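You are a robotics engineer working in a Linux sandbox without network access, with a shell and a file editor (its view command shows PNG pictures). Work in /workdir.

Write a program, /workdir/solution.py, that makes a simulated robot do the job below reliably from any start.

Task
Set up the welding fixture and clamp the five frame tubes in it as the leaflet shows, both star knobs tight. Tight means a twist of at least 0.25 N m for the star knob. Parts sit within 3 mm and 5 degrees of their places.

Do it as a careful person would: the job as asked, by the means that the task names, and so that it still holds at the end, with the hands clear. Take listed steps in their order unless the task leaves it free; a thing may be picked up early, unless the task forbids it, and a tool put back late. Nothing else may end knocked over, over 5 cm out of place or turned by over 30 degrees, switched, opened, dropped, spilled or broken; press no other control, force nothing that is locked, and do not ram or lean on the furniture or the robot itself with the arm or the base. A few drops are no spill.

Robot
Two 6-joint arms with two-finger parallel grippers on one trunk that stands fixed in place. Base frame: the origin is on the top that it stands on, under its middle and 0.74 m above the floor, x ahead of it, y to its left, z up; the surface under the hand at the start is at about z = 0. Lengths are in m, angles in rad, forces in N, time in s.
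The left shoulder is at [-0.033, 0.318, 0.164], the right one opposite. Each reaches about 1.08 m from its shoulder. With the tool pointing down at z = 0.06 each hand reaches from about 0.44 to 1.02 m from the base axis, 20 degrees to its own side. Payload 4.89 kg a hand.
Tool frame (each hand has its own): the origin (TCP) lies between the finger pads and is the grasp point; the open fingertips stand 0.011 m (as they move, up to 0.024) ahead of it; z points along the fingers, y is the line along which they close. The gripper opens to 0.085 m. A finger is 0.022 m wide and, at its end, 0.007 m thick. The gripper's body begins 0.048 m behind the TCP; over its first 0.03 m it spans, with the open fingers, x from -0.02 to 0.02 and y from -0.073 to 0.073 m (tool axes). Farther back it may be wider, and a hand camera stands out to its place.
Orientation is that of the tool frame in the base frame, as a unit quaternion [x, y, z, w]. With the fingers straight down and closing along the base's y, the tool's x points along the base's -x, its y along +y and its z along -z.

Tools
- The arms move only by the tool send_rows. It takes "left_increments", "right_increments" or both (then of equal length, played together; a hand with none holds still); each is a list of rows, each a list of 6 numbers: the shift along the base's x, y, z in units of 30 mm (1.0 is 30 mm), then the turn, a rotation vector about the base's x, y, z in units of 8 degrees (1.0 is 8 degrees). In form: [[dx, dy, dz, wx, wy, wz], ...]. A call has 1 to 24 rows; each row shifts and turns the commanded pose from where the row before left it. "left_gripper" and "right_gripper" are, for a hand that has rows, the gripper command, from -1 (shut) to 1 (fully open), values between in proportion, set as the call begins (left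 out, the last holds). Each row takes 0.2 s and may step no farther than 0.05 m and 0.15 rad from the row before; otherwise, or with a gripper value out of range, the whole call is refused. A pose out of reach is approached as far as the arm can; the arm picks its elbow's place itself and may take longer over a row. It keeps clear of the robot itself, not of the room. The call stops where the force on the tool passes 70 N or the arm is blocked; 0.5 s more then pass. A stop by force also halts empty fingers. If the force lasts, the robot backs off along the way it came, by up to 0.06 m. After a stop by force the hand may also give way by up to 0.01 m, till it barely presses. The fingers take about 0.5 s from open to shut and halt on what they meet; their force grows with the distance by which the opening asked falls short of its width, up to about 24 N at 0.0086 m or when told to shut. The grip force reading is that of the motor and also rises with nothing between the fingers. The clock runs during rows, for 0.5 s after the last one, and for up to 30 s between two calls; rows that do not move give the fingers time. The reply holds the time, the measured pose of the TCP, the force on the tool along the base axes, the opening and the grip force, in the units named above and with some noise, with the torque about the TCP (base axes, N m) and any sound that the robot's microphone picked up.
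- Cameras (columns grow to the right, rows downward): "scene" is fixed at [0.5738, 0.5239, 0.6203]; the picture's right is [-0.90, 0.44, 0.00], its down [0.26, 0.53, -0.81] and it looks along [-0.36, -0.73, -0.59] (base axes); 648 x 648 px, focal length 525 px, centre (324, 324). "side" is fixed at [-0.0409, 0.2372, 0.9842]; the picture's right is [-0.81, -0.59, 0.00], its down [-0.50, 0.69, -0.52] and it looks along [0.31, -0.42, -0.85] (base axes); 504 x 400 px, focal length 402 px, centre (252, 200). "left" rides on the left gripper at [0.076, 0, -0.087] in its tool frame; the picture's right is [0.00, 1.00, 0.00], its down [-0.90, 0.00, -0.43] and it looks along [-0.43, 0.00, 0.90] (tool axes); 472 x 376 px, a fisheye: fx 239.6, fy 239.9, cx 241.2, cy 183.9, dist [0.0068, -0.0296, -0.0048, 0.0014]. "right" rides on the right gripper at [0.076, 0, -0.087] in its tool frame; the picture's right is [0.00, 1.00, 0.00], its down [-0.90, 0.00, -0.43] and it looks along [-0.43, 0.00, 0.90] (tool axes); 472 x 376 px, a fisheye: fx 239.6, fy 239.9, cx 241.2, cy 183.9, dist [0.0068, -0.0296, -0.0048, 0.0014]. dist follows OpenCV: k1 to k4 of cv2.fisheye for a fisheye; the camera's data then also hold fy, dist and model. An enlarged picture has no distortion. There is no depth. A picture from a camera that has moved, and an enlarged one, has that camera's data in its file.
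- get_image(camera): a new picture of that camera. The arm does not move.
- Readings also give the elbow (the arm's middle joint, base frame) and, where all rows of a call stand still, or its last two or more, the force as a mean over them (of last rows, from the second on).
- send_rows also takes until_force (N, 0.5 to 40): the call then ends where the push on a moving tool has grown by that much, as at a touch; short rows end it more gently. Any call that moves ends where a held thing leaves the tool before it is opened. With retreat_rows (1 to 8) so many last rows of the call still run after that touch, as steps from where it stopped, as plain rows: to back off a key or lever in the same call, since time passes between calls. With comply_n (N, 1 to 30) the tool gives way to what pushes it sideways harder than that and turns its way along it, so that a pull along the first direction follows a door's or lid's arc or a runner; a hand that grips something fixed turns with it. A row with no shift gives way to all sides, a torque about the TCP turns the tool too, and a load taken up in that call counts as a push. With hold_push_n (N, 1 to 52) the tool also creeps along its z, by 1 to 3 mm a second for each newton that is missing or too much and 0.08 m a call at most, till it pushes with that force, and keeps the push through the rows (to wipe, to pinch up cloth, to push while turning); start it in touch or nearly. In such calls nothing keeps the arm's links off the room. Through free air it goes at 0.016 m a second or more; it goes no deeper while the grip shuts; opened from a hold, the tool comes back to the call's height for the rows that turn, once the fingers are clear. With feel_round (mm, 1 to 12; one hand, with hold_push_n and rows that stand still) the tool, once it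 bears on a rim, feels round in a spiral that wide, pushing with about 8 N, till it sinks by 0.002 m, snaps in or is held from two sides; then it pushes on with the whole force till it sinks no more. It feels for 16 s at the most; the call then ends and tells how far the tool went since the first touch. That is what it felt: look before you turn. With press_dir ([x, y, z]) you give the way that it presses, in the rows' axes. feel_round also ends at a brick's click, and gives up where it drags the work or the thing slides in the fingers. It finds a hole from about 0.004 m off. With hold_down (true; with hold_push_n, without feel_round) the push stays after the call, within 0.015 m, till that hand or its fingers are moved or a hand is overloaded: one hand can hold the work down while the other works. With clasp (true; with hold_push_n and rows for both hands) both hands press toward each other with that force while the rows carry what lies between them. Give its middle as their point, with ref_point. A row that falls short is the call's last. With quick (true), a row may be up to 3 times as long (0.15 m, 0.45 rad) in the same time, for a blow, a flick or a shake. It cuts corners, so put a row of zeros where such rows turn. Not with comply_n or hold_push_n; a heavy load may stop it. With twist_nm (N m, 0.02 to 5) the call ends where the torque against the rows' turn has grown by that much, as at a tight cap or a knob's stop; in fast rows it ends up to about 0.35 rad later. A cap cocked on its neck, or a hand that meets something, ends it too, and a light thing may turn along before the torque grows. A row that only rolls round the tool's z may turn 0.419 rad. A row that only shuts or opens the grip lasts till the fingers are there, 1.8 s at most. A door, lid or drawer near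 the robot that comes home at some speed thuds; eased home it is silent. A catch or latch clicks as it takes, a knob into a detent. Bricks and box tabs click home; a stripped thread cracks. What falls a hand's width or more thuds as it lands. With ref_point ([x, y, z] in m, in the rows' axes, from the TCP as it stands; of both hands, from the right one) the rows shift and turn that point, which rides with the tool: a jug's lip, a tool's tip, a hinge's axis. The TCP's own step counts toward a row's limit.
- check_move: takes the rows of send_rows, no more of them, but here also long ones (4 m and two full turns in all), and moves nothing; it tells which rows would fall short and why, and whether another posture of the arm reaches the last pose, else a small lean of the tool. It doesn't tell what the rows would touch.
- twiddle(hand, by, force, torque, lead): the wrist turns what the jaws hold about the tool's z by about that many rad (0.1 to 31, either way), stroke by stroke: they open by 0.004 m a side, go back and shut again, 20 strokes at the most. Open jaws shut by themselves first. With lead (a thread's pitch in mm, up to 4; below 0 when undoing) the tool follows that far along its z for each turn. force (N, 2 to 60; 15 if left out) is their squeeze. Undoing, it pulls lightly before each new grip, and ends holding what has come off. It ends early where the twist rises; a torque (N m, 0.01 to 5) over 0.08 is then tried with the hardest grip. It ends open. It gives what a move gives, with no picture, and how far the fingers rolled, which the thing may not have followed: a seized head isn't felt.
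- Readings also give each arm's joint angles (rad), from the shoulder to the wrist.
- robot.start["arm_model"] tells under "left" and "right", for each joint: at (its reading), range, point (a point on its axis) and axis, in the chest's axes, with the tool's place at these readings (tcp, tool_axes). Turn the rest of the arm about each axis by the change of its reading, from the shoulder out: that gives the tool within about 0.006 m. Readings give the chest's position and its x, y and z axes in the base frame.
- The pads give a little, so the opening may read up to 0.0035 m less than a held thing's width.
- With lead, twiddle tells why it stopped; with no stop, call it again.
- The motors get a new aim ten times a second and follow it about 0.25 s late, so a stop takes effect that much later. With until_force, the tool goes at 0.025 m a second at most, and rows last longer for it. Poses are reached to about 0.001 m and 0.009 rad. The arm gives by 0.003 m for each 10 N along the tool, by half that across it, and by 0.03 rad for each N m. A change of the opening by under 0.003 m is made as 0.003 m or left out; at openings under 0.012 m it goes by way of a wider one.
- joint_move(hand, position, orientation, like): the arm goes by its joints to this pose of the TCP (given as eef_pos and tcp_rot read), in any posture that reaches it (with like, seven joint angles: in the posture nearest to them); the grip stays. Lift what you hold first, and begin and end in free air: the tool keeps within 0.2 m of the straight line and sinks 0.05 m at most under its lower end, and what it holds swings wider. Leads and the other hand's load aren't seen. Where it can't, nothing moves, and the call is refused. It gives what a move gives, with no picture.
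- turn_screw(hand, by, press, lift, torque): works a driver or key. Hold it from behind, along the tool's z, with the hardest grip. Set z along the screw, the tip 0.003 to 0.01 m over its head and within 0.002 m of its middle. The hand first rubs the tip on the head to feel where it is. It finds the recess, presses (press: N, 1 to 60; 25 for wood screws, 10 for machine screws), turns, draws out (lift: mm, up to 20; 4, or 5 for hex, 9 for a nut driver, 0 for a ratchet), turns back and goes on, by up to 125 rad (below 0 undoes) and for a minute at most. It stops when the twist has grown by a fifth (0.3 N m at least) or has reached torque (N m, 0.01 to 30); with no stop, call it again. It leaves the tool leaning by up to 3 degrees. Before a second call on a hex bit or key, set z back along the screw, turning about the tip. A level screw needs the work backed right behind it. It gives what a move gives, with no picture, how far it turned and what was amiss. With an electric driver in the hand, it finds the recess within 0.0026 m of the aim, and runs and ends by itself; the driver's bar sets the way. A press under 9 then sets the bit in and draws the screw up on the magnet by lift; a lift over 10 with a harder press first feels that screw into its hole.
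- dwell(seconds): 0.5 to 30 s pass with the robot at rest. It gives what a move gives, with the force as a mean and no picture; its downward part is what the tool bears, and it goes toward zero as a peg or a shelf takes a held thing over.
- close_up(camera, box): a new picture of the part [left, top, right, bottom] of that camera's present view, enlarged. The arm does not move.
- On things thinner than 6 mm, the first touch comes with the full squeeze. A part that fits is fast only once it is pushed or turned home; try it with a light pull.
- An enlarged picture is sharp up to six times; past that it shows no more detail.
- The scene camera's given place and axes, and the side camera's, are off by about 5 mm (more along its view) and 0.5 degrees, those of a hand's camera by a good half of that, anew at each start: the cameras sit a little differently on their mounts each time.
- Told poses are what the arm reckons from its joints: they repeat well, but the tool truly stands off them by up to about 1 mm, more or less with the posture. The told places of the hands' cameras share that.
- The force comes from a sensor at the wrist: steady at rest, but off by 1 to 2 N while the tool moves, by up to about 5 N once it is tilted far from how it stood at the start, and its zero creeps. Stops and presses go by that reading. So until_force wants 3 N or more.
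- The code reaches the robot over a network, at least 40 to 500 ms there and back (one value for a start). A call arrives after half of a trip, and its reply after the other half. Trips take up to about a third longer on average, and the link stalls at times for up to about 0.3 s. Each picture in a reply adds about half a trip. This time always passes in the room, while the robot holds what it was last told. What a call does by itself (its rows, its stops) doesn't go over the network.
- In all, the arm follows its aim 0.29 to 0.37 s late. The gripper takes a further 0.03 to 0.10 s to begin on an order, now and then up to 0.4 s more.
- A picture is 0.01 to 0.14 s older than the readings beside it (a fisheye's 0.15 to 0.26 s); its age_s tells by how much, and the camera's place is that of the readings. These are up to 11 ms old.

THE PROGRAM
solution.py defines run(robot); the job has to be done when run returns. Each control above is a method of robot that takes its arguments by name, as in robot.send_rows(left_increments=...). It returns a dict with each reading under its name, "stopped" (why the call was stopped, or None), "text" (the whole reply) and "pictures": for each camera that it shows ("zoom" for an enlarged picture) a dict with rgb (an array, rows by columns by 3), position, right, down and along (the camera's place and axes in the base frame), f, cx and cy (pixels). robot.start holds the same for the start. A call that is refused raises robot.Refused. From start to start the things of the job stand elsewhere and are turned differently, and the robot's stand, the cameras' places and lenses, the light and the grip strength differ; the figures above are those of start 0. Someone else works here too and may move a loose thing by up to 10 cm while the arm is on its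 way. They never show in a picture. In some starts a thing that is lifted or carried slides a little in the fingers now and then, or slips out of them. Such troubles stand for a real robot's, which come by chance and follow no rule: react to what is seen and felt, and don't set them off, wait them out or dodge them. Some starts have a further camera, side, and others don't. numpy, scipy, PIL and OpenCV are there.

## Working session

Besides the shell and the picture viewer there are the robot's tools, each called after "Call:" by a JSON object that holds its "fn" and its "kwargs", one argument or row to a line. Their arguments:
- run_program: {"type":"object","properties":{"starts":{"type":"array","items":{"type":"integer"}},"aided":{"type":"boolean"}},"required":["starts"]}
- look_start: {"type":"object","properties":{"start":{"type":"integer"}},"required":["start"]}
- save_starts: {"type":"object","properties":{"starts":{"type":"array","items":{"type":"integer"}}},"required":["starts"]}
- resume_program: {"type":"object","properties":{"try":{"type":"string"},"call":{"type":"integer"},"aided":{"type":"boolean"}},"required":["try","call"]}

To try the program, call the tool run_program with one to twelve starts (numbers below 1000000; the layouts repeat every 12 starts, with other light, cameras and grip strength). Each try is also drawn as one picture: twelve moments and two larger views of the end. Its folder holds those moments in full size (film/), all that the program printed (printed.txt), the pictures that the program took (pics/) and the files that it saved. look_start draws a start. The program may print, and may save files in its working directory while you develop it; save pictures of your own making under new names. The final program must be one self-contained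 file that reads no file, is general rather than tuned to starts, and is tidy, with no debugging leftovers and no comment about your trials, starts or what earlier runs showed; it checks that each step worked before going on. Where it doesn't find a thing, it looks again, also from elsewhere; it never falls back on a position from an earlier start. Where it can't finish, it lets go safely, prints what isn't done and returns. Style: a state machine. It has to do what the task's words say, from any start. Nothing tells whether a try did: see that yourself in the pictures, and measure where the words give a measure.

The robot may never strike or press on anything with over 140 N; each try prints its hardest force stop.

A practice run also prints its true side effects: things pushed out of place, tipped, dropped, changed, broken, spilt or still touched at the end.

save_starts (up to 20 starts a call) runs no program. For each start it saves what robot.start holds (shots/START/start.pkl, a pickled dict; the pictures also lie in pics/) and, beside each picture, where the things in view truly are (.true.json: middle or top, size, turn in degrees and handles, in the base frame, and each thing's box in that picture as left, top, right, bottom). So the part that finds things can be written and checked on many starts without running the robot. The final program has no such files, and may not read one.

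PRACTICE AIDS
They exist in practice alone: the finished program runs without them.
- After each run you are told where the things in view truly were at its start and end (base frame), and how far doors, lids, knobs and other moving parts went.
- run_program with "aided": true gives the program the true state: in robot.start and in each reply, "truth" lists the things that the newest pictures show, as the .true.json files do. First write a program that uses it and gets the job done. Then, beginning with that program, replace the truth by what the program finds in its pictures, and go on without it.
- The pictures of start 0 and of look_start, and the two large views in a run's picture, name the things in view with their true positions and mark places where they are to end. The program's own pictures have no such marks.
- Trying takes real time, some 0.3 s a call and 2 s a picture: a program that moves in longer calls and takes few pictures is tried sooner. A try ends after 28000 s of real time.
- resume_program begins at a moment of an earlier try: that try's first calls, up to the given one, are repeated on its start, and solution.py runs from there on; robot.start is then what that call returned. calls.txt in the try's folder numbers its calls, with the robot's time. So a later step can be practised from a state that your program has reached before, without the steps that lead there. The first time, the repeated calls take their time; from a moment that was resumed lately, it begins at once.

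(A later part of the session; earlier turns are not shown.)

```bash
cd /workdir; ls; wc -l src/*.py; cat dev/opt.py; cat dev/trace.py; cat build.sh
```

```text
build.sh
dev
pics
runs
shots
solution.py
src
start0
v
  196 src/10_head.py
  251 src/20_things.py
  331 src/30_arm.py
  228 src/40_sight.py
  202 src/50_parts.py
  134 src/60_workplace.py
  203 src/70_plans.py
   88 src/80_seating.py
  363 src/90_job.py
 1996 total
MOST_TROUBLES=6


# ---- development only: tracing and checkpoints
import pickle,time,os
np.set_printoptions(precision=4,suppress=True,linewidth=200)
_log=open('trace.txt','w'); _J=None; _calls=[0]; _truth=[]; _fits=[]; RESUME=None
def L(*a): print(*a,file=_log,flush=True)
class _Robot:
    def __init__(s,r): s.r=r; s.start=r.start; s.Refused=r.Refused
    def __getattr__(s,n):
        def f(**k):
            rep=getattr(s.r,n)(**k); _calls[0]+=1
            if 'truth' in rep and rep['truth']: _truth[:]=rep['truth']
            opts={a:b for a,b in k.items() if 'increments' not in a and a not in('box',)}
            if n in('twiddle',) or rep.get('stopped') or 'hold_push_n' in k or 'until_force' in k or 'twist_nm' in k or any('gripper' in a for a in k):
                h='left' if any(a.startswith('left') for a in k) or k.get('hand')=='left' else 'right'
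                extra=[l for l in rep['text'].split('\n') if not l.startswith(('left_','right_','chest','clock','truth'))]
                L('     ',_calls[0],n,opts,np.array(rep[h+'_eef_pos']),'F',np.round(rep[h+'_force'],1),'T',np.round(rep[h+'_torque'],2),'w',rep[h+'_width'],' '.join(extra).replace('the force on the tool changed by as much as was asked; the commanded pose now lies on the row\'s line, as far along as the tool got','TOUCH')[:500])
            return rep
        return f
def _dump(v): return dict(rgb=v.rgb,told=v.told,f=v.focal,c=v.centre,tool=v.tool,balls=v.balls,arms=[(p.pose,p.half,p.radius) for p in v.arms.prisms],name=v.camera.name,error=v.camera.error,grey=v.camera.grey)
_views=[]; _snap=Workplace.snap
def _snap2(s,hand,points):
    v=_snap(s,hand,points); v.n=len(_views); _views.append(v); os.makedirs('views',exist_ok=True)
    d=_dump(v); d.update(state=_state[0],parts=[(p.kind.name,p.pose,p.place is not None) for p in s.parts],plate=s.plate,hplate=hand.plate,held=hand.held and (hand.held.kind.name,hand.held.pose),target=_J.plan and (_J.plan.part.kind.name,_J.plan.target,_J.plan.part.pose))
    pickle.dump(d,open(f'views/{v.n}.pkl','wb')); return v
Workplace.snap=_snap2
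def _terr(kind,pose):
    c=apply(pose,(kind.corners.min(0)+kind.corners.max(0))/2)
    T=[t for t in _truth if t['name']==kind.name and length(c-t['centre'])<0.03]
    return '' if not T else f"truth_err {np.round((c-T[0]['centre'])*1000,1)} tilt {T[0]['tilt']}"
_fh=fit_held
def fit_held(kind,pose,view):
    p=_fh(kind,pose,view); s,r=difference(pose,p.pose); A=view.tool[:3,:3]
    s=(apply(p.pose,kind.middle)-apply(pose,kind.middle))@A
    L(f'   held v{view.n} score {p.score:.2f} shift {np.round(s*1000,1)} turn {np.round(np.degrees(r@A),1)}',_terr(kind,p.pose)); _fits.append((view.n,kind.name,p.pose)); return p
_sc=score
def score(kind,pose,views,solids):
    v=_sc(kind,pose,views,solids)
    if _state[0] in('inspect','approach','verify','tighten','audit') and len(views)==1:
        L(f'   {_state[0]} v{views[0].n} {kind.name} score {v:.2f} at {apply(pose,kind.middle)}',_terr(kind,pose)); _fits.append((views[0].n,kind.name,pose))
    return v
_state=['']; _step=Job.step
def _save(j):
    w=j.work
    return dict(calls=_calls[0],plate=w.plate,hands=[(h.aim,h.opening,h.plate,h.camera.error,h.camera.grey,h.camera.mount,h.camera.focal,h.camera.centre,h.camera.size) for h in w.hands],
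      parts=[(p.kind.name,p.pose,p.place and j.places.index(p.place)) for p in w.parts],done=[p.done for p in j.places],start={k:v for k,v in j.robot.start.items()})
_checks={}
def _step2(j,state):
    _state[0]=state.__name__; t=time.time()
    if state.__name__=='choose':
        c=_save(j); _checks[_calls[0]]=c
        if len(_checks)>1: c.pop('start')
        pickle.dump(_checks,open('checks.pkl','wb'))
    L(state.__name__,'call',_calls[0],'clock',j.work.readings['clock'])
    nxt=_step(j,state)
    if state.__name__ in('choose','inspect','put_aside') and j.plan:
        p=j.plan; L(f"   plan {p.hand.name} {p.part.kind.name} {np.round(p.part.middle,3)} -> {p.place.label if p.place else np.round(p.target[:3,3],2)} cost {p.cost:.1f} tilt {np.degrees(angle(p.pick.pose[:3,2],-Z)):.0f}/{np.degrees(angle(p.drop.pose[:3,2],-Z)):.0f}")
    if state.__name__ in('survey','search'): L('   known',[(p.kind.name[-4:],round(p.score,2)) for p in j.work.parts if p.place is None])
    if nxt and nxt.__name__=='recover': L('   TROUBLE')
    pickle.dump(_fits,open('fits.pkl','wb'))
    return nxt
Job.step=_step2
_print=print
def print(*a,**k):
    _print(*a,**k)
    if 'file' not in k: _print('   >>',*a,file=_log,flush=True)
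def run(robot):
    global _J
    r=_Robot(robot); t0=time.time()
    if RESUME:
        C=pickle.load(open(f'/workdir/runs/{RESUME[0]}/checks.pkl','rb')); c=C[RESUME[1]]; now=robot.start
        r.start={**C[min(C)]['start'],**{k:v for k,v in now.items() if k not in('pictures','arm_model')}}; _calls[0]=RESUME[1]
    j=_J=Job(r); w=j.work
    if not RESUME: j.run()
    else:
        w.plate=c['plate']; w.choose_parking(); j.surveys=1
        for h,d in zip(w.hands,c['hands']): h.aim,h.opening,h.plate,h.camera.error,h.camera.grey,h.camera.mount,h.camera.focal,h.camera.centre,h.camera.size=d
        for n,pose,pl in c['parts']:
            p=Part({k.name:k for k in KINDS}[n],pose,0.8); w.parts.append(p)
            if pl is not None: p.place=j.places[pl]; p.place.part=p
        for p,d in zip(j.places,c['done']): p.done=d
        state=j.choose
        while state: state=j.step(state)
    print(f'real {time.time()-t0:.0f}s troubles {j.troubles}')
#!/bin/sh
# usage: build.sh [dev add-ons...]
cd /workdir
cat src/*.py "$@" > solution.py
python -c "import ast;ast.parse(open('solution.py').read())" && wc -l solution.py
```

```bash
cd /workdir; cat src/10_head.py src/20_things.py
```

```text
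"""Set up the welding fixture as its leaflet shows and tighten both star knobs.

The hand cameras find the plate and the parts, a small planner picks grips and
collision-free paths, and every part is seated by touch and checked by sight.
The job itself is the state machine `Job` at the end of this file.
"""
import heapq
import itertools
from contextlib import contextmanager
from dataclasses import dataclass, field
from functools import cache, cached_property

import cv2
import numpy as np
from scipy import ndimage, optimize, special
from scipy.spatial.transform import Rotation

X, Y, Z = np.eye(3)
HANDS = ("right", "left")


class Trouble(Exception):
    """A step did not work; the state machine decides what follows."""


# ------------------------------------------------------------------ frames


def frame(position=(0, 0, 0), rotation=None):
    """A 4 x 4 pose."""
    pose = np.eye(4)
    pose[:3, 3] = position
    if rotation is not None:
        pose[:3, :3] = rotation
    return pose


def turn(vector, position=(0, 0, 0)):
    """The pose at a position that is turned by a rotation vector."""
    return frame(position, Rotation.from_rotvec(vector).as_matrix())


def turn_about(point, vector):
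    """The motion that turns by a rotation vector about a point."""
    return turn(vector, point) @ frame(-np.asarray(point))


def shifted(pose, offset):
    """A pose, or a stack of poses, moved in the base frame."""
    result = np.array(pose)
    result[..., :3, 3] += offset
    return result


def inverse(pose):
    return frame(-pose[:3, 3] @ pose[:3, :3], pose[:3, :3].T)


def apply(pose, points):
    return np.asarray(points) @ pose[:3, :3].T + pose[:3, 3]


def unit(vector):
    return vector / np.maximum(np.linalg.norm(vector, axis=-1, keepdims=True), 1e-12)


def length(vector):
    return np.linalg.norm(vector, axis=-1)


def angle(a, b):
    return np.arccos(np.clip(np.sum(unit(a) * unit(b), axis=-1), -1, 1))


def nearest_axis(direction):
    k = np.argmax(np.abs(direction))
    return np.eye(3)[k] * np.sign(direction[k])


def difference(start, end):
    """The shift and the rotation vector, in base axes, from one pose to another."""
    rotation = Rotation.from_matrix(end[:3, :3] @ start[:3, :3].T)
    return end[:3, 3] - start[:3, 3], rotation.as_rotvec()


def between(start, end, share):
    shift, vector = difference(start, end)
    return shifted(turn_about(start[:3, 3], share * vector) @ start, share * shift)


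def swing(a, b):
    """The shortest rotation vector that takes direction a to direction b."""
    return unit(np.cross(a, b)) * angle(a, b)


# ------------------------------------------------------------------ solids


@dataclass
class Prism:
    """A box along its own z with rounded side edges; a cylinder if fully rounded."""

    pose: np.ndarray
    half: tuple
    radius: float = 0.0
    bevel: tuple = (0.0, 0.0)

    def moved(self, pose):
        return Prism(pose @ self.pose, self.half, self.radius, self.bevel)

    def ring(self, z, inset=0.0):
        a, b = self.half[0] - self.radius, self.half[1] - self.radius
        steps = 1 if self.radius == 0 else 3 if a > 0 else 7
        points = []
        for k, (sx, sy) in enumerate(((1, 1), (-1, 1), (-1, -1), (1, -1))):
            for t in (k + np.linspace(0, 1, steps)) * np.pi / 2:
                r = self.radius - inset
                points.append((sx * a + r * np.cos(t), sy * b + r * np.sin(t), z))
        return apply(self.pose, points)

    def corners(self):
        h, (low, high) = self.half[2], self.bevel
        rings = [self.ring(-h, low), self.ring(h, high)]
        rings += [self.ring(z) for z, cut in ((low - h, low), (h - high, high)) if cut]
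        return np.vstack(rings)


def box(xs, ys, zs):
    low, high = np.array([xs, ys, zs]).T
    return Prism(frame((low + high) / 2), tuple((high - low) / 2))


def cylinder(x, y, radius, zs, bevel=(0.0, 0.0)):
    return Prism(frame((x, y, np.mean(zs))), (radius, radius, np.ptp(zs) / 2), radius, bevel)


def rod(a, b, radius):
    """The cylinder that encloses a capsule."""
    a, b = np.asarray(a, float), np.asarray(b, float)
    pose = turn(swing(Z, b - a), (a + b) / 2)
    return Prism(pose, (radius, radius, length(b - a) / 2 + radius), radius)


class Solids:
    """A set of prisms, for distances and lines of sight."""

    def __init__(self, prisms):
        self.prisms = list(prisms)
        poses = np.array([p.pose for p in self.prisms]).reshape(-1, 4, 4)
        self.axes, self.middle = poses[:, :3, :3], poses[:, :3, 3]
        self.half = np.array([p.half for p in self.prisms]).reshape(-1, 3)
        self.radius = np.array([p.radius for p in self.prisms])

    def distance(self, points, within=0.1):
        """Signed distance of each point from the nearest solid, up to a limit."""
        flat = np.reshape(points, (-1, 3))
        nearest = np.full(len(flat), within)
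        extent = np.einsum("kij,kj->ki", np.abs(self.axes), self.half) + within
        low, high = self.middle - extent, self.middle + extent
        for k in np.flatnonzero(np.all((low < flat.max(0, initial=-9)) & (high > flat.min(0, initial=9)), axis=1)):
            near = np.flatnonzero(np.all((flat > low[k]) & (flat < high[k]), axis=1))
            d = np.abs((flat[near] - self.middle[k]) @ self.axes[k]) - self.half[k]
            a, b, along = d[:, 0] + self.radius[k], d[:, 1] + self.radius[k], d[:, 2]
            across = _corner_distance(a, b) - self.radius[k]
            nearest[near] = np.minimum(nearest[near], _corner_distance(across, along))
        return nearest.reshape(np.shape(points)[:-1])

    def first_hit(self, origin, directions):
        """How far each ray goes before it meets a solid."""
        nearest = np.full(len(directions), np.inf)
        for axes, middle, half, radius in zip(self.axes, self.middle, self.half, self.radius):
            start, way = (origin - middle) @ axes, directions @ axes + 1e-12
            a, b = (-half - start) / way, (half - start) / way
            enter, leave = np.minimum(a, b).max(1), np.maximum(a, b).min(1)
            if radius == half[0]:
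                speed = np.sum(way[:, :2] ** 2, axis=1)
                closest = -way[:, :2] @ start[:2] / speed
                chord = np.sqrt(np.maximum(closest ** 2 + (radius ** 2 - start[:2] @ start[:2]) / speed, 0))
                enter, leave = np.maximum(enter, closest - chord), np.minimum(leave, closest + chord)
            nearest = np.where((enter < leave) & (enter > 0), np.minimum(nearest, enter), nearest)
        return nearest


def _corner_distance(a, b):
    return np.hypot(np.maximum(a, 0), np.maximum(b, 0)) + np.minimum(np.maximum(a, b), 0)


def first_ball_hit(origin, directions, balls):
    """How far each ray goes before it meets one of the balls (x, y, z, radius)."""
    offset = balls[:, :3] - origin
    along = directions @ offset.T
    inside = balls[:, 3] ** 2 - (np.sum(offset ** 2, axis=1) - along ** 2)
    depth = along - np.sqrt(np.maximum(inside, 0))
    return np.where((inside > 0) & (depth > 0), depth, np.inf).min(1)


# ------------------------------------------------------------------ the parts


@dataclass(eq=False)
class Kind:
    """A kind of part, in its own frame."""

    name: str
    count: int
    colour: str
    body: list                  # the prisms that show the colour
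    grips: list                 # (point, closing axis, width, cost)
    depths: tuple               # where the fingertips may end from a grip point (ahead, aside), best first
    rests: list                 # turns in which it can lie on the bench, the handiest first
    alike: list                 # turns that leave it as it was
    period: float               # its shape repeats with this angle when seen from above
    pegs: list = field(default_factory=list)
    bore: float = 0.0
    entry: float = 0.0          # how far it goes into its holes or down its stud
    usual: int = 1              # so many of its rests are common

    def __post_init__(self):
        self.hulls = [p.corners() for p in self.body]
        self.corners = np.vstack(self.hulls + [p.corners() for p in self.pegs])
        shown = np.vstack(self.hulls)
        self.middle = (shown.min(0) + shown.max(0)) / 2
        self.size = length(self.corners - self.middle).max()
        self.skin = self._skin()
        self.rests = [shifted(rest, -Z * apply(rest, self.corners)[:, 2].min()) for rest in self.rests]
        # (point, normal, whether it shows the colour): these tell top from bottom
        self.marks = [(np.r_[peg.pose[:2, 3], z], normal, normal[2] > 0) for peg in self.pegs
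                      for z, normal in ((self.corners[:, 2].min(), -Z), (shown[:, 2].max(), Z))]

    def _skin(self):
        """Points spread over the surface."""
        points = []
        for prism in self.body + self.pegs:
            axes = [np.linspace(-h, h, 2 + int(h / 0.011)) for h in prism.half]
            grid = np.array(list(itertools.product(*axes)))
            if prism.radius == prism.half[0]:
                grid[:, :2] = unit(grid[:, :2]) * prism.radius
            points.append(apply(prism.pose, grid))
        return np.vstack(points)

    def balls(self, pose):
        """The surface as balls for the collision check."""
        return np.c_[apply(pose, self.skin), np.zeros(len(self.skin))]

    def coloured(self, up):
        """The corners of the convex pieces that show the colour. Glossy parts show it only on top."""
        if self.colour not in ("steel", "black"):
            return self.hulls
        heights = [hull @ nearest_axis(up) for hull in self.hulls]
        tops = [hull[h > h.max() - 0.001] for hull, h in zip(self.hulls, heights)]
        return tops if min(map(len, tops)) >= 4 and np.abs(up).max() > 0.85 else self.hulls

    def resting(self, rest, yaw, x, y, floor):
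        """Its pose with the middle over (x, y), lying on a floor of that height."""
        pose = turn(yaw * Z) @ rest
        middle = apply(pose, self.middle)
        return shifted(pose, (x - middle[0], y - middle[1], floor))


class Lobes(Prism):
    """Two opposite lobes of a knob's star."""

    def ring(self, z, inset=0.0):
        t = np.radians(np.linspace((-30, 150), (30, 210), 9)).T.ravel()
        r = 0.0225 + 0.002 * np.cos(6 * t)
        return apply(self.pose, np.c_[r * np.cos(t), r * np.sin(t), np.full(len(t), z)])


def _spins(count):
    return [turn(Z * 2 * np.pi * k / count) for k in range(count)]


def _either_way_up(count):
    return [flip @ spin for flip in (UPRIGHT, FLIP) for spin in _spins(count)]


def _spokes(count):
    return [np.array([np.cos(t), np.sin(t), 0]) for t in np.arange(count) * np.pi / count]


def _tube(name, count, size, stations):
    grips = [(s * Z, axis, 0.025, 220 * size * abs(s)) for s in stations for axis in (X, Y)]
    return Kind(name, count, "steel", [Prism(np.eye(4), (0.0125, 0.0125, size / 2), 0.003)],
                grips, DEEP, [ON_SIDE], _either_way_up(4), np.pi)


UPRIGHT, ON_SIDE, FLIP = np.eye(4), turn(X * np.pi / 2), turn(X * np.pi)
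DEEP = ((0.007, 0), (0.004, 0), (0, 0))
DEAREST = 9.0                   # a transfer that costs more goes by way of the bench
SHALLOW = ((0.0026, 0), (0.001, 0.006), (0.001, -0.006), (-0.0003, 0.0075), (-0.0003, -0.0075))

BLOCK = Kind(
    "corner block", 4, "red",
    [box((-0.012, 0.062), (-0.012, 0.012), (0, 0.022)),
     box((-0.012, 0.012), (-0.012, 0.062), (0, 0.022))],
    [(s * along + 0.011 * Z, across, 0.024, 40 * abs(s - 0.03))
     for along, across in ((X, Y), (Y, X)) for s in (0.03, 0.036, 0.043, 0.05)]
    + [(0.036 * along + 0.011 * Z, unit(across - slope * Z), 0.024 + 0.014 * slope, DEAREST + 5 * slope)
       for along, across in ((X, Y), (Y, X)) for slope in (0.12, 0.24)],
    DEEP, [turn(np.radians(16.7) * unit(X - Y)), ON_SIDE, turn(-Y * np.pi / 2), FLIP], [UPRIGHT], 2 * np.pi,
    pegs=[cylinder(x, y, 0.0078, (-0.014, 0), (0.002, 0)) for x, y in ((0.05, 0), (0, 0.05))], entry=0.014)
LONG_TUBE = _tube("long tube", 2, 0.325, (0, -0.02, 0.02, -0.04, 0.04))
SHORT_TUBE = _tube("short tube", 3, 0.124, (0, -0.015, 0.015, -0.033, 0.033))
PIN = Kind(
    "stop pin", 4, "brass",
    [cylinder(0, 0, 0.012, (0, 0.038), (0, 0.002)), cylinder(0, 0, 0.0078, (-0.014, 0), (0.002, 0))],
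    [(z * Z, axis, 0.024, cost) for z, cost in ((0.02, 0), (0.029, 0.3)) for axis in _spokes(12)]
    + [(0.012 * Z, Z, 0.052, 2)],
    ((0.007, 0), (0.003, 0)), [UPRIGHT, ON_SIDE, FLIP], _spins(24), 0.0, entry=0.014, usual=2)
BAR = Kind(
    "clamp bar", 2, "blue", [box((-0.09, 0.09), (-0.014, 0.014), (-0.005, 0.005))],
    [(s * X, Y, 0.028, 25 * abs(s)) for s in (0, -0.015, 0.015, -0.03, 0.03)],
    SHALLOW, [UPRIGHT], _either_way_up(2), np.pi, bore=0.006, entry=0.027)
WASHER = Kind(
    "thick washer", 2, "steel", [cylinder(0, 0, 0.014, (-0.004, 0.004))],
    [(np.zeros(3), axis, 0.028, 0) for axis in _spokes(12)],
    SHALLOW, [UPRIGHT], _either_way_up(24), 0.0, bore=0.0065, entry=0.017)
KNOB = Kind(
    "star knob", 2, "black",
    [Lobes(spin @ frame(0.022 * Z), (0.0245, 0.0103, 0.008), 0.0103) for spin in _spins(6)[:3]],
    [(0.022 * Z, axis, 0.044, 0) for axis in _spokes(6)[1::2]],
    DEEP[:2], [UPRIGHT, turn(X * np.radians(52)), FLIP], _spins(24), np.pi / 3,
    pegs=[cylinder(0, 0, 0.011, (0, 0.014))], entry=0.009)
KINDS = (BLOCK, LONG_TUBE, SHORT_TUBE, PIN, BAR, WASHER, KNOB)
TUBES = (LONG_TUBE, SHORT_TUBE)
PLUGS = (BLOCK, PIN)            # these may stand in holes


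@dataclass(eq=False)
class Part:
    kind: Kind
    pose: np.ndarray
    score: float = 0.0
    place: object = None        # where it has been built in
    failures: int = 0

    @property
    def middle(self):
        return apply(self.pose, self.kind.middle)

    def prisms(self):
        return [p.moved(self.pose) for p in self.kind.body + self.kind.pegs]


# ------------------------------------------------------------------ the fixture
# The plate's frame lies in the middle of its top, x across it toward the leaflet.

PLATE_TOP = 0.040
HOLE_RADIUS = 0.008
STUDS = (-0.075, 0.075)
STUD_TOP = 0.052
THREAD_PITCH = 0.0015
HOLES = np.array([(0.05 * i, 0.05 * j + 0.025, 0) for i in range(-2, 3) for j in range(-4, 4)
                  if i or j not in (-2, 1)])
BETWEEN_HOLES = np.array([(0.05 * i + 0.025, 0.05 * j, 0) for i in range(-2, 2) for j in range(-3, 4)])
PLATE = ((-0.125, 0.125), (-0.2, 0.2))
BENCH = ((-0.455, 0.340), (-0.600, 0.660))
RACK = ((-0.135, 0.125), (0.228, 0.442))
RACK_TOP = 0.018


@dataclass(eq=False)
class Place:
    """Where a part belongs, in the plate's frame."""

    step: int
    kind: Kind
    pose: np.ndarray
    label: str
    part: Part = None
    done: bool = False


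def leaflet_places():
    """The places in the order of the leaflet's steps."""
    along_x, along_y = turn(Y * np.pi / 2), turn(X * np.pi / 2)
    corners = ((1, -1, 1), (1, 1, 2), (-1, -1, 0), (-1, 1, 3))
    steps = [
        (2, BLOCK, [turn(Z * quarter * np.pi / 2, (0.1 * i, 0.175 * j, 0)) for i, j, quarter in corners]),
        (3, LONG_TUBE, [shifted(along_y, (x, 0, 0.0125)) for x in (0.075, -0.075)]),
        (4, SHORT_TUBE, [shifted(along_x, (0, y, 0.0125)) for y in (-0.15, 0.15)]),
        (5, PIN, [frame((0, y, 0)) for y in (-0.125, -0.025, 0.025, 0.125)]),
        (6, SHORT_TUBE, [shifted(along_x, (0, 0, 0.0125))]),
        (7, BAR, [frame((0, y, 0.030)) for y in STUDS]),
        (8, WASHER, [frame((0, y, 0.039)) for y in STUDS]),
        (9, KNOB, [frame((0, y, 0.043)) for y in STUDS]),
    ]
    return [Place(step, kind, pose, f"step {step}, {kind.name} {n} of {len(poses)}")
            for step, kind, poses in steps for n, pose in enumerate(poses, 1)]


def over(area, plate, xy):
    """Which of the spots (x, y) lie over an area of the plate's frame."""
    local = (np.asarray(xy)[..., :2] - plate[:2, 3]) @ plate[:2, :2]
    low, high = np.transpose(area)
    return np.all((local > low) & (local < high), axis=-1)


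def ground(plate, xy):
    """The height of the bench, the rack or the plate at spots (x, y)."""
    return plate[2, 3] - PLATE_TOP + PLATE_TOP * over(PLATE, plate, xy) + RACK_TOP * over(RACK, plate, xy)


def _board(ys, foot, top):
    """A leaflet that leans from its foot (x, z) to its top (x, z), with the stand behind it."""
    (x0, z0), (x1, z1) = foot, top
    lean = turn(Y * np.arctan2(x1 - x0, z1 - z0), (x0, 0, z0))
    return box((0, 0.02), ys, (0, np.hypot(x1 - x0, z1 - z0))).moved(lean)


def fixture(plate):
    """The plate with its lugs and studs, and the parts rack."""
    low = -PLATE_TOP
    prisms = [box(*PLATE, (low, 0)),
              box((-0.02, 0.02), (-0.22, 0.22), (low, low + 0.008)),
              box(*RACK, (low, low + RACK_TOP))]
    prisms += [cylinder(0, y, 0.005, (0, STUD_TOP)) for y in STUDS]
    return [p.moved(plate) for p in prisms]


def surroundings(plate):
    """What stands round the fixture and has to be left alone."""
    low = -PLATE_TOP
    prisms = [box((0.138, 0.35), (-0.225, 0.225), (low, low + 0.052)),      # plinth
              _board((-0.198, 0.198), (0.146, 0.012), (0.32, 0.31)),          # leaflet
              box((0.2, 0.33), (-0.14, 0.14), (0, 0.2)),
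              box((0.342, 0.6), (-2, 2), (low, 2)),                         # walls
              box((-1, 0.6), (1.33, 2), (low, 2)),
              box((-1.8, -0.55), (0.8, 1.4), (low, 0.2)),                   # cabinet
              box((-0.172, 0.008), (0.523, 0.675), (low, low + 0.035)),     # tray
              box((-0.17, 0.02), (0.68, 1.1), (low, low + 0.14)),           # next jobs
              _board((0.595, 1.0), (0.12, low), (0.29, 0.26)),
              box((0.18, 0.3), (0.595, 1.0), (low, 0.08)),
              box((-0.16, 0.05), (-1.3, -0.755), (low, low + 0.08)),
              _board((-1.3, -0.74), (0.08, low), (0.27, 0.25))]
    return [p.moved(plate) for p in prisms]


def mast():
    """The camera mast in the middle of the robot's stand."""
    return [cylinder(0, 0, 0.047, (0, 0.075)), box((-0.09, 0.05), (-0.05, 0.05), (0.06, 0.12)),
            rod((0, 0, 0.12), (-0.15, 0, 0.9), 0.025)]


UNSEEN_BENCH = [box((0.32, 1), (-2, 2), (0, 0.24)), box((0.7, 1), (-2, 2), (0, 2)), box((-1, 1), (0.72, 2), (0, 2))]
```

```bash
cd /workdir; cat src/30_arm.py
```

```text
# ------------------------------------------------------------------ arm model

FULL_OPENING = 0.085
SELF_GAP = 0.022                # the robot keeps this far from its own body


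def fingertip(opening):
    """How far the fingertips stand ahead of the TCP."""
    return np.sqrt(0.057 ** 2 - (opening / 2 - 0.0065) ** 2) - 0.033


def finger_balls(opening):
    """The fingers as balls (x, y, z, radius) in the tool frame."""
    y, tip = opening / 2, fingertip(opening)
    knuckle = np.array([0, y + 0.024, tip - 0.051, 0.012])
    root = np.array([0, 0.061, -0.062 - 0.3 * opening, 0.012])
    balls = [(x, y + 0.0036, tip - back, 0.0036)
             for x in (-0.0074, 0, 0.0074) for back in (0.0036, 0.011, 0.018, 0.026, 0.034)]
    balls += [(x, y + out, tip, 0) for x in (-0.011, 0.011) for out in (0, 0.007)]
    balls += [(0, y + 0.0066, tip - back, 0.0063) for back in (0.014, 0.023, 0.032)]
    balls += [(x, y + 0.009, tip - 0.046, 0.009) for x in (-0.007, 0.007)]
    balls += [(x, y / 2 + 0.01, -0.052, 0.009) for x in (-0.011, 0.011)]
    balls += list(np.linspace(knuckle, root, 3))
    balls = np.array(balls)
    return np.vstack([balls, balls * (1, -1, 1, 1)])


PALM_BALLS = np.array(
    [(0, y, -0.068, 0.021) for y in (-0.014, 0.014)] + [(0, y, -0.088, 0.031) for y in (-0.013, 0.013)]
    + [(0, 0, -0.115, 0.04), (0.055, 0, -0.112, 0.013)]
    + [(-0.04, y, z, 0.018) for y in (-0.007, 0.007) for z in (-0.093, -0.108)])
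CAMERA_BALL = np.array([(0.081, 0, -0.099, 0.022)])


def hand_balls(*openings):
    return np.vstack([finger_balls(w) for w in openings] + [PALM_BALLS, CAMERA_BALL])


class Arm:
    """Kinematics of one arm, elbow up. The left one is the right one's mirror image."""

    UPPER, FORE, OFFSET, WRIST, TOOL = 0.425, 0.392, 0.134, 0.100, 0.242
    LINK_RADII = np.array([0.066, 0.062, 0.056, 0.06, 0.043, 0.045, 0.045, 0.043])
    LINK_BALLS = (0, 3, 7, 3, 8, 4, 3, 4)
    LEVERS = np.array([0.9, 0.9, 0.65, 0.4, 0.35, 0.18])
    JOINTS = [0, 1, 3, 4, 5, 6]

    def __init__(self, model, chest):
        self.mirror = np.array([1, np.sign(model["axis"][0][2]), 1])
        self.shoulder = np.add(model["point"][0], chest)
        self.limits = np.array(model["range"])[self.JOINTS] + (0.08, -0.08)
        self.limits[2, 0] = 0.3
        self.limits[4] = 0.35, np.pi - 0.35

    def forward(self, q):
        """Tool poses and link axes (pairs of end points) for rows of joint angles."""
        q = np.atleast_2d(q).T[..., None]
        out, side = np.cos(q[0]) * X + np.sin(q[0]) * Y, np.cos(q[0]) * Y - np.sin(q[0]) * X
        bend = q[1] + q[2]
        pitch = bend - q[3]
        elbow = self.UPPER * (np.sin(q[1]) * out + np.cos(q[1]) * Z)
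        wrist = elbow + self.FORE * (np.sin(bend) * out + np.cos(bend) * Z)
        ahead = np.cos(pitch) * out - np.sin(pitch) * Z
        z = np.cos(q[4]) * side - np.sin(q[4]) * (np.sin(pitch) * out + np.cos(pitch) * Z)
        x = -np.cos(q[5]) * ahead - np.sin(q[5]) * np.cross(z, ahead)
        bow = wrist + self.OFFSET * side
        hub = bow + self.WRIST * ahead
        links = np.array([
            (0 * out - 0.13 * Z, 0 * out + 0.02 * Z), (0 * out, 0.155 * side),
            (0.138 * side, elbow + 0.138 * side), (elbow + 0.155 * side, elbow + 0.02 * side),
            (elbow + 0.007 * side, wrist + 0.007 * side), (wrist - 0.015 * side, bow),
            (bow - 0.015 * ahead, hub), (hub - 0.02 * z, hub + 0.1 * z)])
        x, z = x * self.mirror, z * self.mirror
        poses = np.tile(np.eye(4), (len(x), 1, 1))
        poses[:, :3] = np.stack([x, np.cross(z, x), z, hub * self.mirror + self.TOOL * z + self.shoulder], 2)
        return poses, links.transpose(2, 0, 1, 3) * self.mirror + self.shoulder

    def solve(self, poses):
        """Joint angles for tool poses, and whether the arm can take them."""
        poses = np.reshape(poses, (-1, 4, 4))
        x, z = poses[:, :3, 0] * self.mirror, poses[:, :3, 2] * self.mirror
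        hub = (poses[:, :3, 3] - self.shoulder) * self.mirror - self.TOOL * z
        reach = length(hub[:, :2])
        q0 = np.arctan2(hub[:, 1], hub[:, 0]) - np.arcsin(self.OFFSET / np.maximum(reach, self.OFFSET))
        out = np.c_[np.cos(q0), np.sin(q0), 0 * q0]
        q4 = angle(z, np.cross(Z, out))
        pitch = np.arctan2(-np.sum(z * out, 1), -z[:, 2])
        ahead = np.cos(pitch)[:, None] * out - np.sin(pitch)[:, None] * Z
        bow = hub - self.WRIST * ahead
        r, h = np.sum(bow * out, 1), bow[:, 2]
        cosine = (r * r + h * h - self.UPPER ** 2 - self.FORE ** 2) / (2 * self.UPPER * self.FORE)
        q2 = np.arccos(np.clip(cosine, -1, 1))
        q1 = np.arctan2(r, h) - np.arctan2(self.FORE * np.sin(q2), self.UPPER + self.FORE * np.cos(q2))
        q5 = np.arctan2(-np.sum(x * np.cross(z, ahead), 1), -np.sum(x * ahead, 1))
        q = np.c_[q0, q1, q2, q1 + q2 - pitch, q4, q5]
        allowed = np.all((q > self.limits[:, 0]) & (q < self.limits[:, 1]), axis=1)
        return q, allowed & (reach > self.OFFSET + 0.04)

    def balls(self, q, carried):
        """The arm and the balls that ride with the tool: middles, radii, and the link axes."""
        poses, links = self.forward(q)
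        middles = [np.linspace(links[:, k, 0], links[:, k, 1], n, axis=1)
                   for k, n in enumerate(self.LINK_BALLS)]
        middles.append(np.einsum("bij,nj->bni", poses[:, :3, :3], carried[:, :3]) + poses[:, None, :3, 3])
        radii = np.r_[np.repeat(self.LINK_RADII, self.LINK_BALLS), carried[:, 3]]
        return np.concatenate(middles, axis=1), radii, links

    def clearance(self, q, carried, solids):
        """For each posture, the least gap of the tool's balls and of the links.

        The links' gap counts toward the solids, the bench and the robot itself.
        """
        middles, radii, links = self.balls(q, carried)
        gaps = np.minimum(solids.distance(middles), middles[..., 2]) - radii
        first = np.cumsum((0,) + self.LINK_BALLS)
        tool = first[-1]
        link_gap = gaps[:, :tool].min(1)
        for link, beyond, margin in ((0, 5, SELF_GAP), (1, 5, SELF_GAP), (2, 6, SELF_GAP), (4, 7, 0)):
            a, b = links[:, None, link, 0], links[:, None, link, 1]
            offset = middles[:, first[beyond]:] - a
            share = np.clip(np.sum(offset * (b - a), -1) / np.sum((b - a) ** 2, -1), 0, 1)
            own = length(offset - share[..., None] * (b - a)) - radii[first[beyond]:]
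            own -= self.LINK_RADII[link] + margin * (radii[first[beyond]:] > 0)
            link_gap = np.minimum(link_gap, own.min(1))
        return gaps[:, tool:], link_gap

    def prisms(self, q, margin=SELF_GAP):
        """The whole arm as solids, from its foot to its hand."""
        poses, links = self.forward(q)
        hand = Prism(poses[0] @ frame((0.02, 0, -0.06)), np.add((0.08, 0.07, 0.08), margin))
        return [rod(a, b, r + margin) for (a, b), r in zip(links[0], self.LINK_RADII)] + [hand]


def tool_down(position, yaw=0.0):
    return turn(Z * yaw, position) @ turn(Y * np.pi)


# ------------------------------------------------------------------ paths

TRAVEL_FLOOR = 0.065            # nothing travels lower than this
TRAVEL_GAP = 0.012
LINK_GAP = 0.012


class Space:
    """The room as one arm finds it, with what its tool carries."""

    def __init__(self, arm, solids, carried):
        self.arm, self.solids, self.carried = arm, solids, carried

    def slack(self, q):
        """By how much postures keep the gaps that travelling needs."""
        tool, links = self.arm.clearance(q, self.carried, self.solids)
        poses, _ = self.arm.forward(q)
        heights = poses[:, 2, :3] @ self.carried[:, :3].T + poses[:, 2, 3:] - self.carried[:, 3]
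        return np.min([tool.min(1) - TRAVEL_GAP, links - LINK_GAP, heights.min(1) - TRAVEL_FLOOR], axis=0)

    def open_way(self, a, b, allowance):
        steps = 2 + int(np.abs(b - a) @ self.arm.LEVERS / 0.025)
        line = np.linspace(a, b, steps)
        return all(self.slack(q).min() >= allowance for q in (line[::5], line))

    def path(self, start, goal, rng):
        """Postures that lead from start to goal in straight lines of the joints."""
        allowance = min(0, self.slack(np.array([start, goal])).min()) - 0.001
        if self.open_way(start, goal, allowance):
            return [goal]
        ends, _ = self.arm.forward([start, goal])
        raised = [shifted(pose, Z * up) for pose in ends for up in (0.04, 0.1, 0.18, 0.3)]
        for count in (0, 40, 160):
            q, allowed = self.arm.solve(raised)
            nodes = np.vstack([q[allowed], self._scatter(start, goal, count, rng)])
            nodes = np.vstack([start, goal, nodes[self.slack(nodes) > 0]] if len(nodes) else [start, goal])
            way = self._search(nodes, allowance)
            if way:
                return way
        raise Trouble("no free path")

    def _scatter(self, start, goal, count, rng):
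        """Random postures between the two and round them: with the tool down, and like theirs."""
        if count == 0:
            return np.zeros((0, 6))
        spots = rng.uniform((0.25, -0.1, 0.12), (0.75, 0.1, 0.55), (count, 3))
        q, allowed = self.arm.solve([tool_down(s + self.arm.shoulder * (1, 1, 0)) for s in spots])
        for joint in (0, 5):
            low, high = sorted((start[joint], goal[joint]))
            q[:, joint] = np.clip(rng.uniform(low - 0.5, high + 0.5, count), *self.arm.limits[joint])
        ends, _ = self.arm.forward([start, goal])
        offsets = rng.uniform((-0.1, -0.2, 0), (0.25, 0.2, 0.25), (count, 3))
        near, possible = self.arm.solve([shifted(ends[k % 2], offset) for k, offset in enumerate(offsets)])
        return np.vstack([q[allowed], near[possible]])

    def _search(self, nodes, allowance):
        """The shortest way from node 0 to node 1; edges are checked as they come up."""
        cost = np.abs(nodes[:, None] - nodes[None]) @ self.arm.LEVERS + 0.15
        queue, before, checks = [(0.0, 0.0, 0, 0)], {}, 0
        while queue and checks < 900:
            _, spent, node, parent = heapq.heappop(queue)
            if node in before:
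                continue
            checks += 1
            if node and not self.open_way(nodes[parent], nodes[node], allowance):
                continue
            before[node] = parent
            if node == 1:
                way = []
                while node:
                    way.insert(0, nodes[node])
                    node = before[node]
                return way
            for other in range(1, len(nodes)):
                if other not in before:
                    total = spent + cost[node, other]
                    heapq.heappush(queue, (total + (other != 1) * 1.5 * cost[other, 1], total, other, node))
        return None


# ------------------------------------------------------------------ moving a hand


class Hand:
    """One arm of the real robot: its readings and its moves."""

    def __init__(self, robot, name, readings):
        self.robot, self.name, self.readings = robot, name, readings
        self.arm = Arm(robot.start["arm_model"][name], robot.start["chest position"])
        self.parking = None             # the posture in which it waits
        self.aim = self.pose            # the pose that was last commanded
        self.opening = FULL_OPENING     # the opening that was last asked for
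        self.camera = Camera(name, robot.start["pictures"][name], self.pose)
        self.plate = None               # the plate's pose as this arm reckons it
        self.held = None                # a Part whose pose is in the tool frame
        self.held_width = 0.0

    def read(self, key):
        return np.array(self.readings[f"{self.name}_{key}"], float)

    @property
    def pose(self):
        return frame(self.read("eef_pos"), Rotation.from_quat(self.read("tcp_rot")).as_matrix())

    @property
    def joints(self):
        return self.read("joint angles")[Arm.JOINTS]

    @property
    def width(self):
        return float(self.read("width"))

    @property
    def load(self):
        """The pose of the held part."""
        return self.pose @ self.held.pose

    def carried(self):
        balls = hand_balls(self.width)
        return np.vstack([balls, self.held.kind.balls(self.held.pose)]) if self.held else balls

    def note(self, reply):
        self.readings.update(reply)
        return reply

    def follow(self, poses, **options):
        """Send the poses as rows. Returns why the call was stopped, or None."""
        poses = list(poses)
        while poses:
            rows = []
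            for pose in poses[:24]:
                shift, vector = difference(self.aim, pose)
                rows.append([float(v) for v in (*shift / 0.03, *np.degrees(vector) / 8)])
                self.aim = pose
            poses = poses[24:]
            reply = self.note(self.robot.send_rows(**{f"{self.name}_increments": rows}, **options))
            if reply["stopped"] or "hold_push_n" in options or "comply_n" in options:
                self.aim = self.pose
            if reply["stopped"]:
                return reply["stopped"]
        return None

    def line(self, target, step=0.02, **options):
        """Go straight to a pose. Returns why the move was stopped, or None."""
        start = self.aim
        shift, vector = difference(start, target)
        count = int(max(length(shift) / step, length(vector) / min(0.12, 6 * step))) + 1
        stopped = self.follow([between(start, target, k / count) for k in range(1, count + 1)], **options)
        if stopped and length(shift) > 0.002:
            self.aim = between(start, target, (self.pose[:3, 3] - start[:3, 3]) @ shift / (shift @ shift))
        return stopped

    def lower(self, pose, force, step=0.005):
        """Bring the held part to a pose, up to a touch. Returns whether it touched."""
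        stopped = self.line(pose @ inverse(self.held.pose), step, until_force=force)
        self.check_hold()
        return bool(stopped)

    def holds(self):
        return self.held is not None and abs(self.width - self.held_width) < 0.006

    def check_hold(self):
        if not self.holds():
            raise Trouble(f"the {self.held.kind.name} is not in the fingers")

    def glide(self, q, target=None):
        """Go along a straight line of the joints, easing in and out."""
        line, _ = self.arm.forward(np.linspace(self.joints, q, 41))
        steps = [difference(a, b) for a, b in zip(line, line[1:])]
        pace = max(max(length(s) / 0.044, length(v) / 0.13) for s, v in steps) * 40
        count = int(max(pace, np.abs(q - self.joints).max() / 0.2)) + 1
        shares = np.r_[0.4, np.ones(count - 1), 0.4, 0.2].cumsum()
        shares /= shares[-1]
        poses, _ = self.arm.forward(self.joints + shares[:, None] * (q - self.joints))
        target = poses[-1] if target is None else target
        before, after = inverse(line[0]) @ self.aim, inverse(poses[-1]) @ target
        stopped = self.follow([p @ between(before, after, s) for p, s in zip(poses, shares)] + [target])
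        shift, vector = difference(self.pose, target)
        if stopped or length(shift) > 0.006 or length(vector) > 0.04:
            self.aim = self.pose
            raise Trouble(f"the {self.name} arm did not get where it was sent ({stopped or 'it fell short'})")
        self.aim = between(self.aim, self.pose, 0.4)

    def grip(self, opening):
        self.opening = min(opening, FULL_OPENING)
        command = {f"{self.name}_gripper": 2 * self.opening / FULL_OPENING - 1}
        self.follow([self.aim] * 3, **command)

    def force(self, seconds=0.5):
        """The mean force on the tool at rest."""
        self.note(self.robot.dwell(seconds=seconds))
        return self.read("mean force")
```

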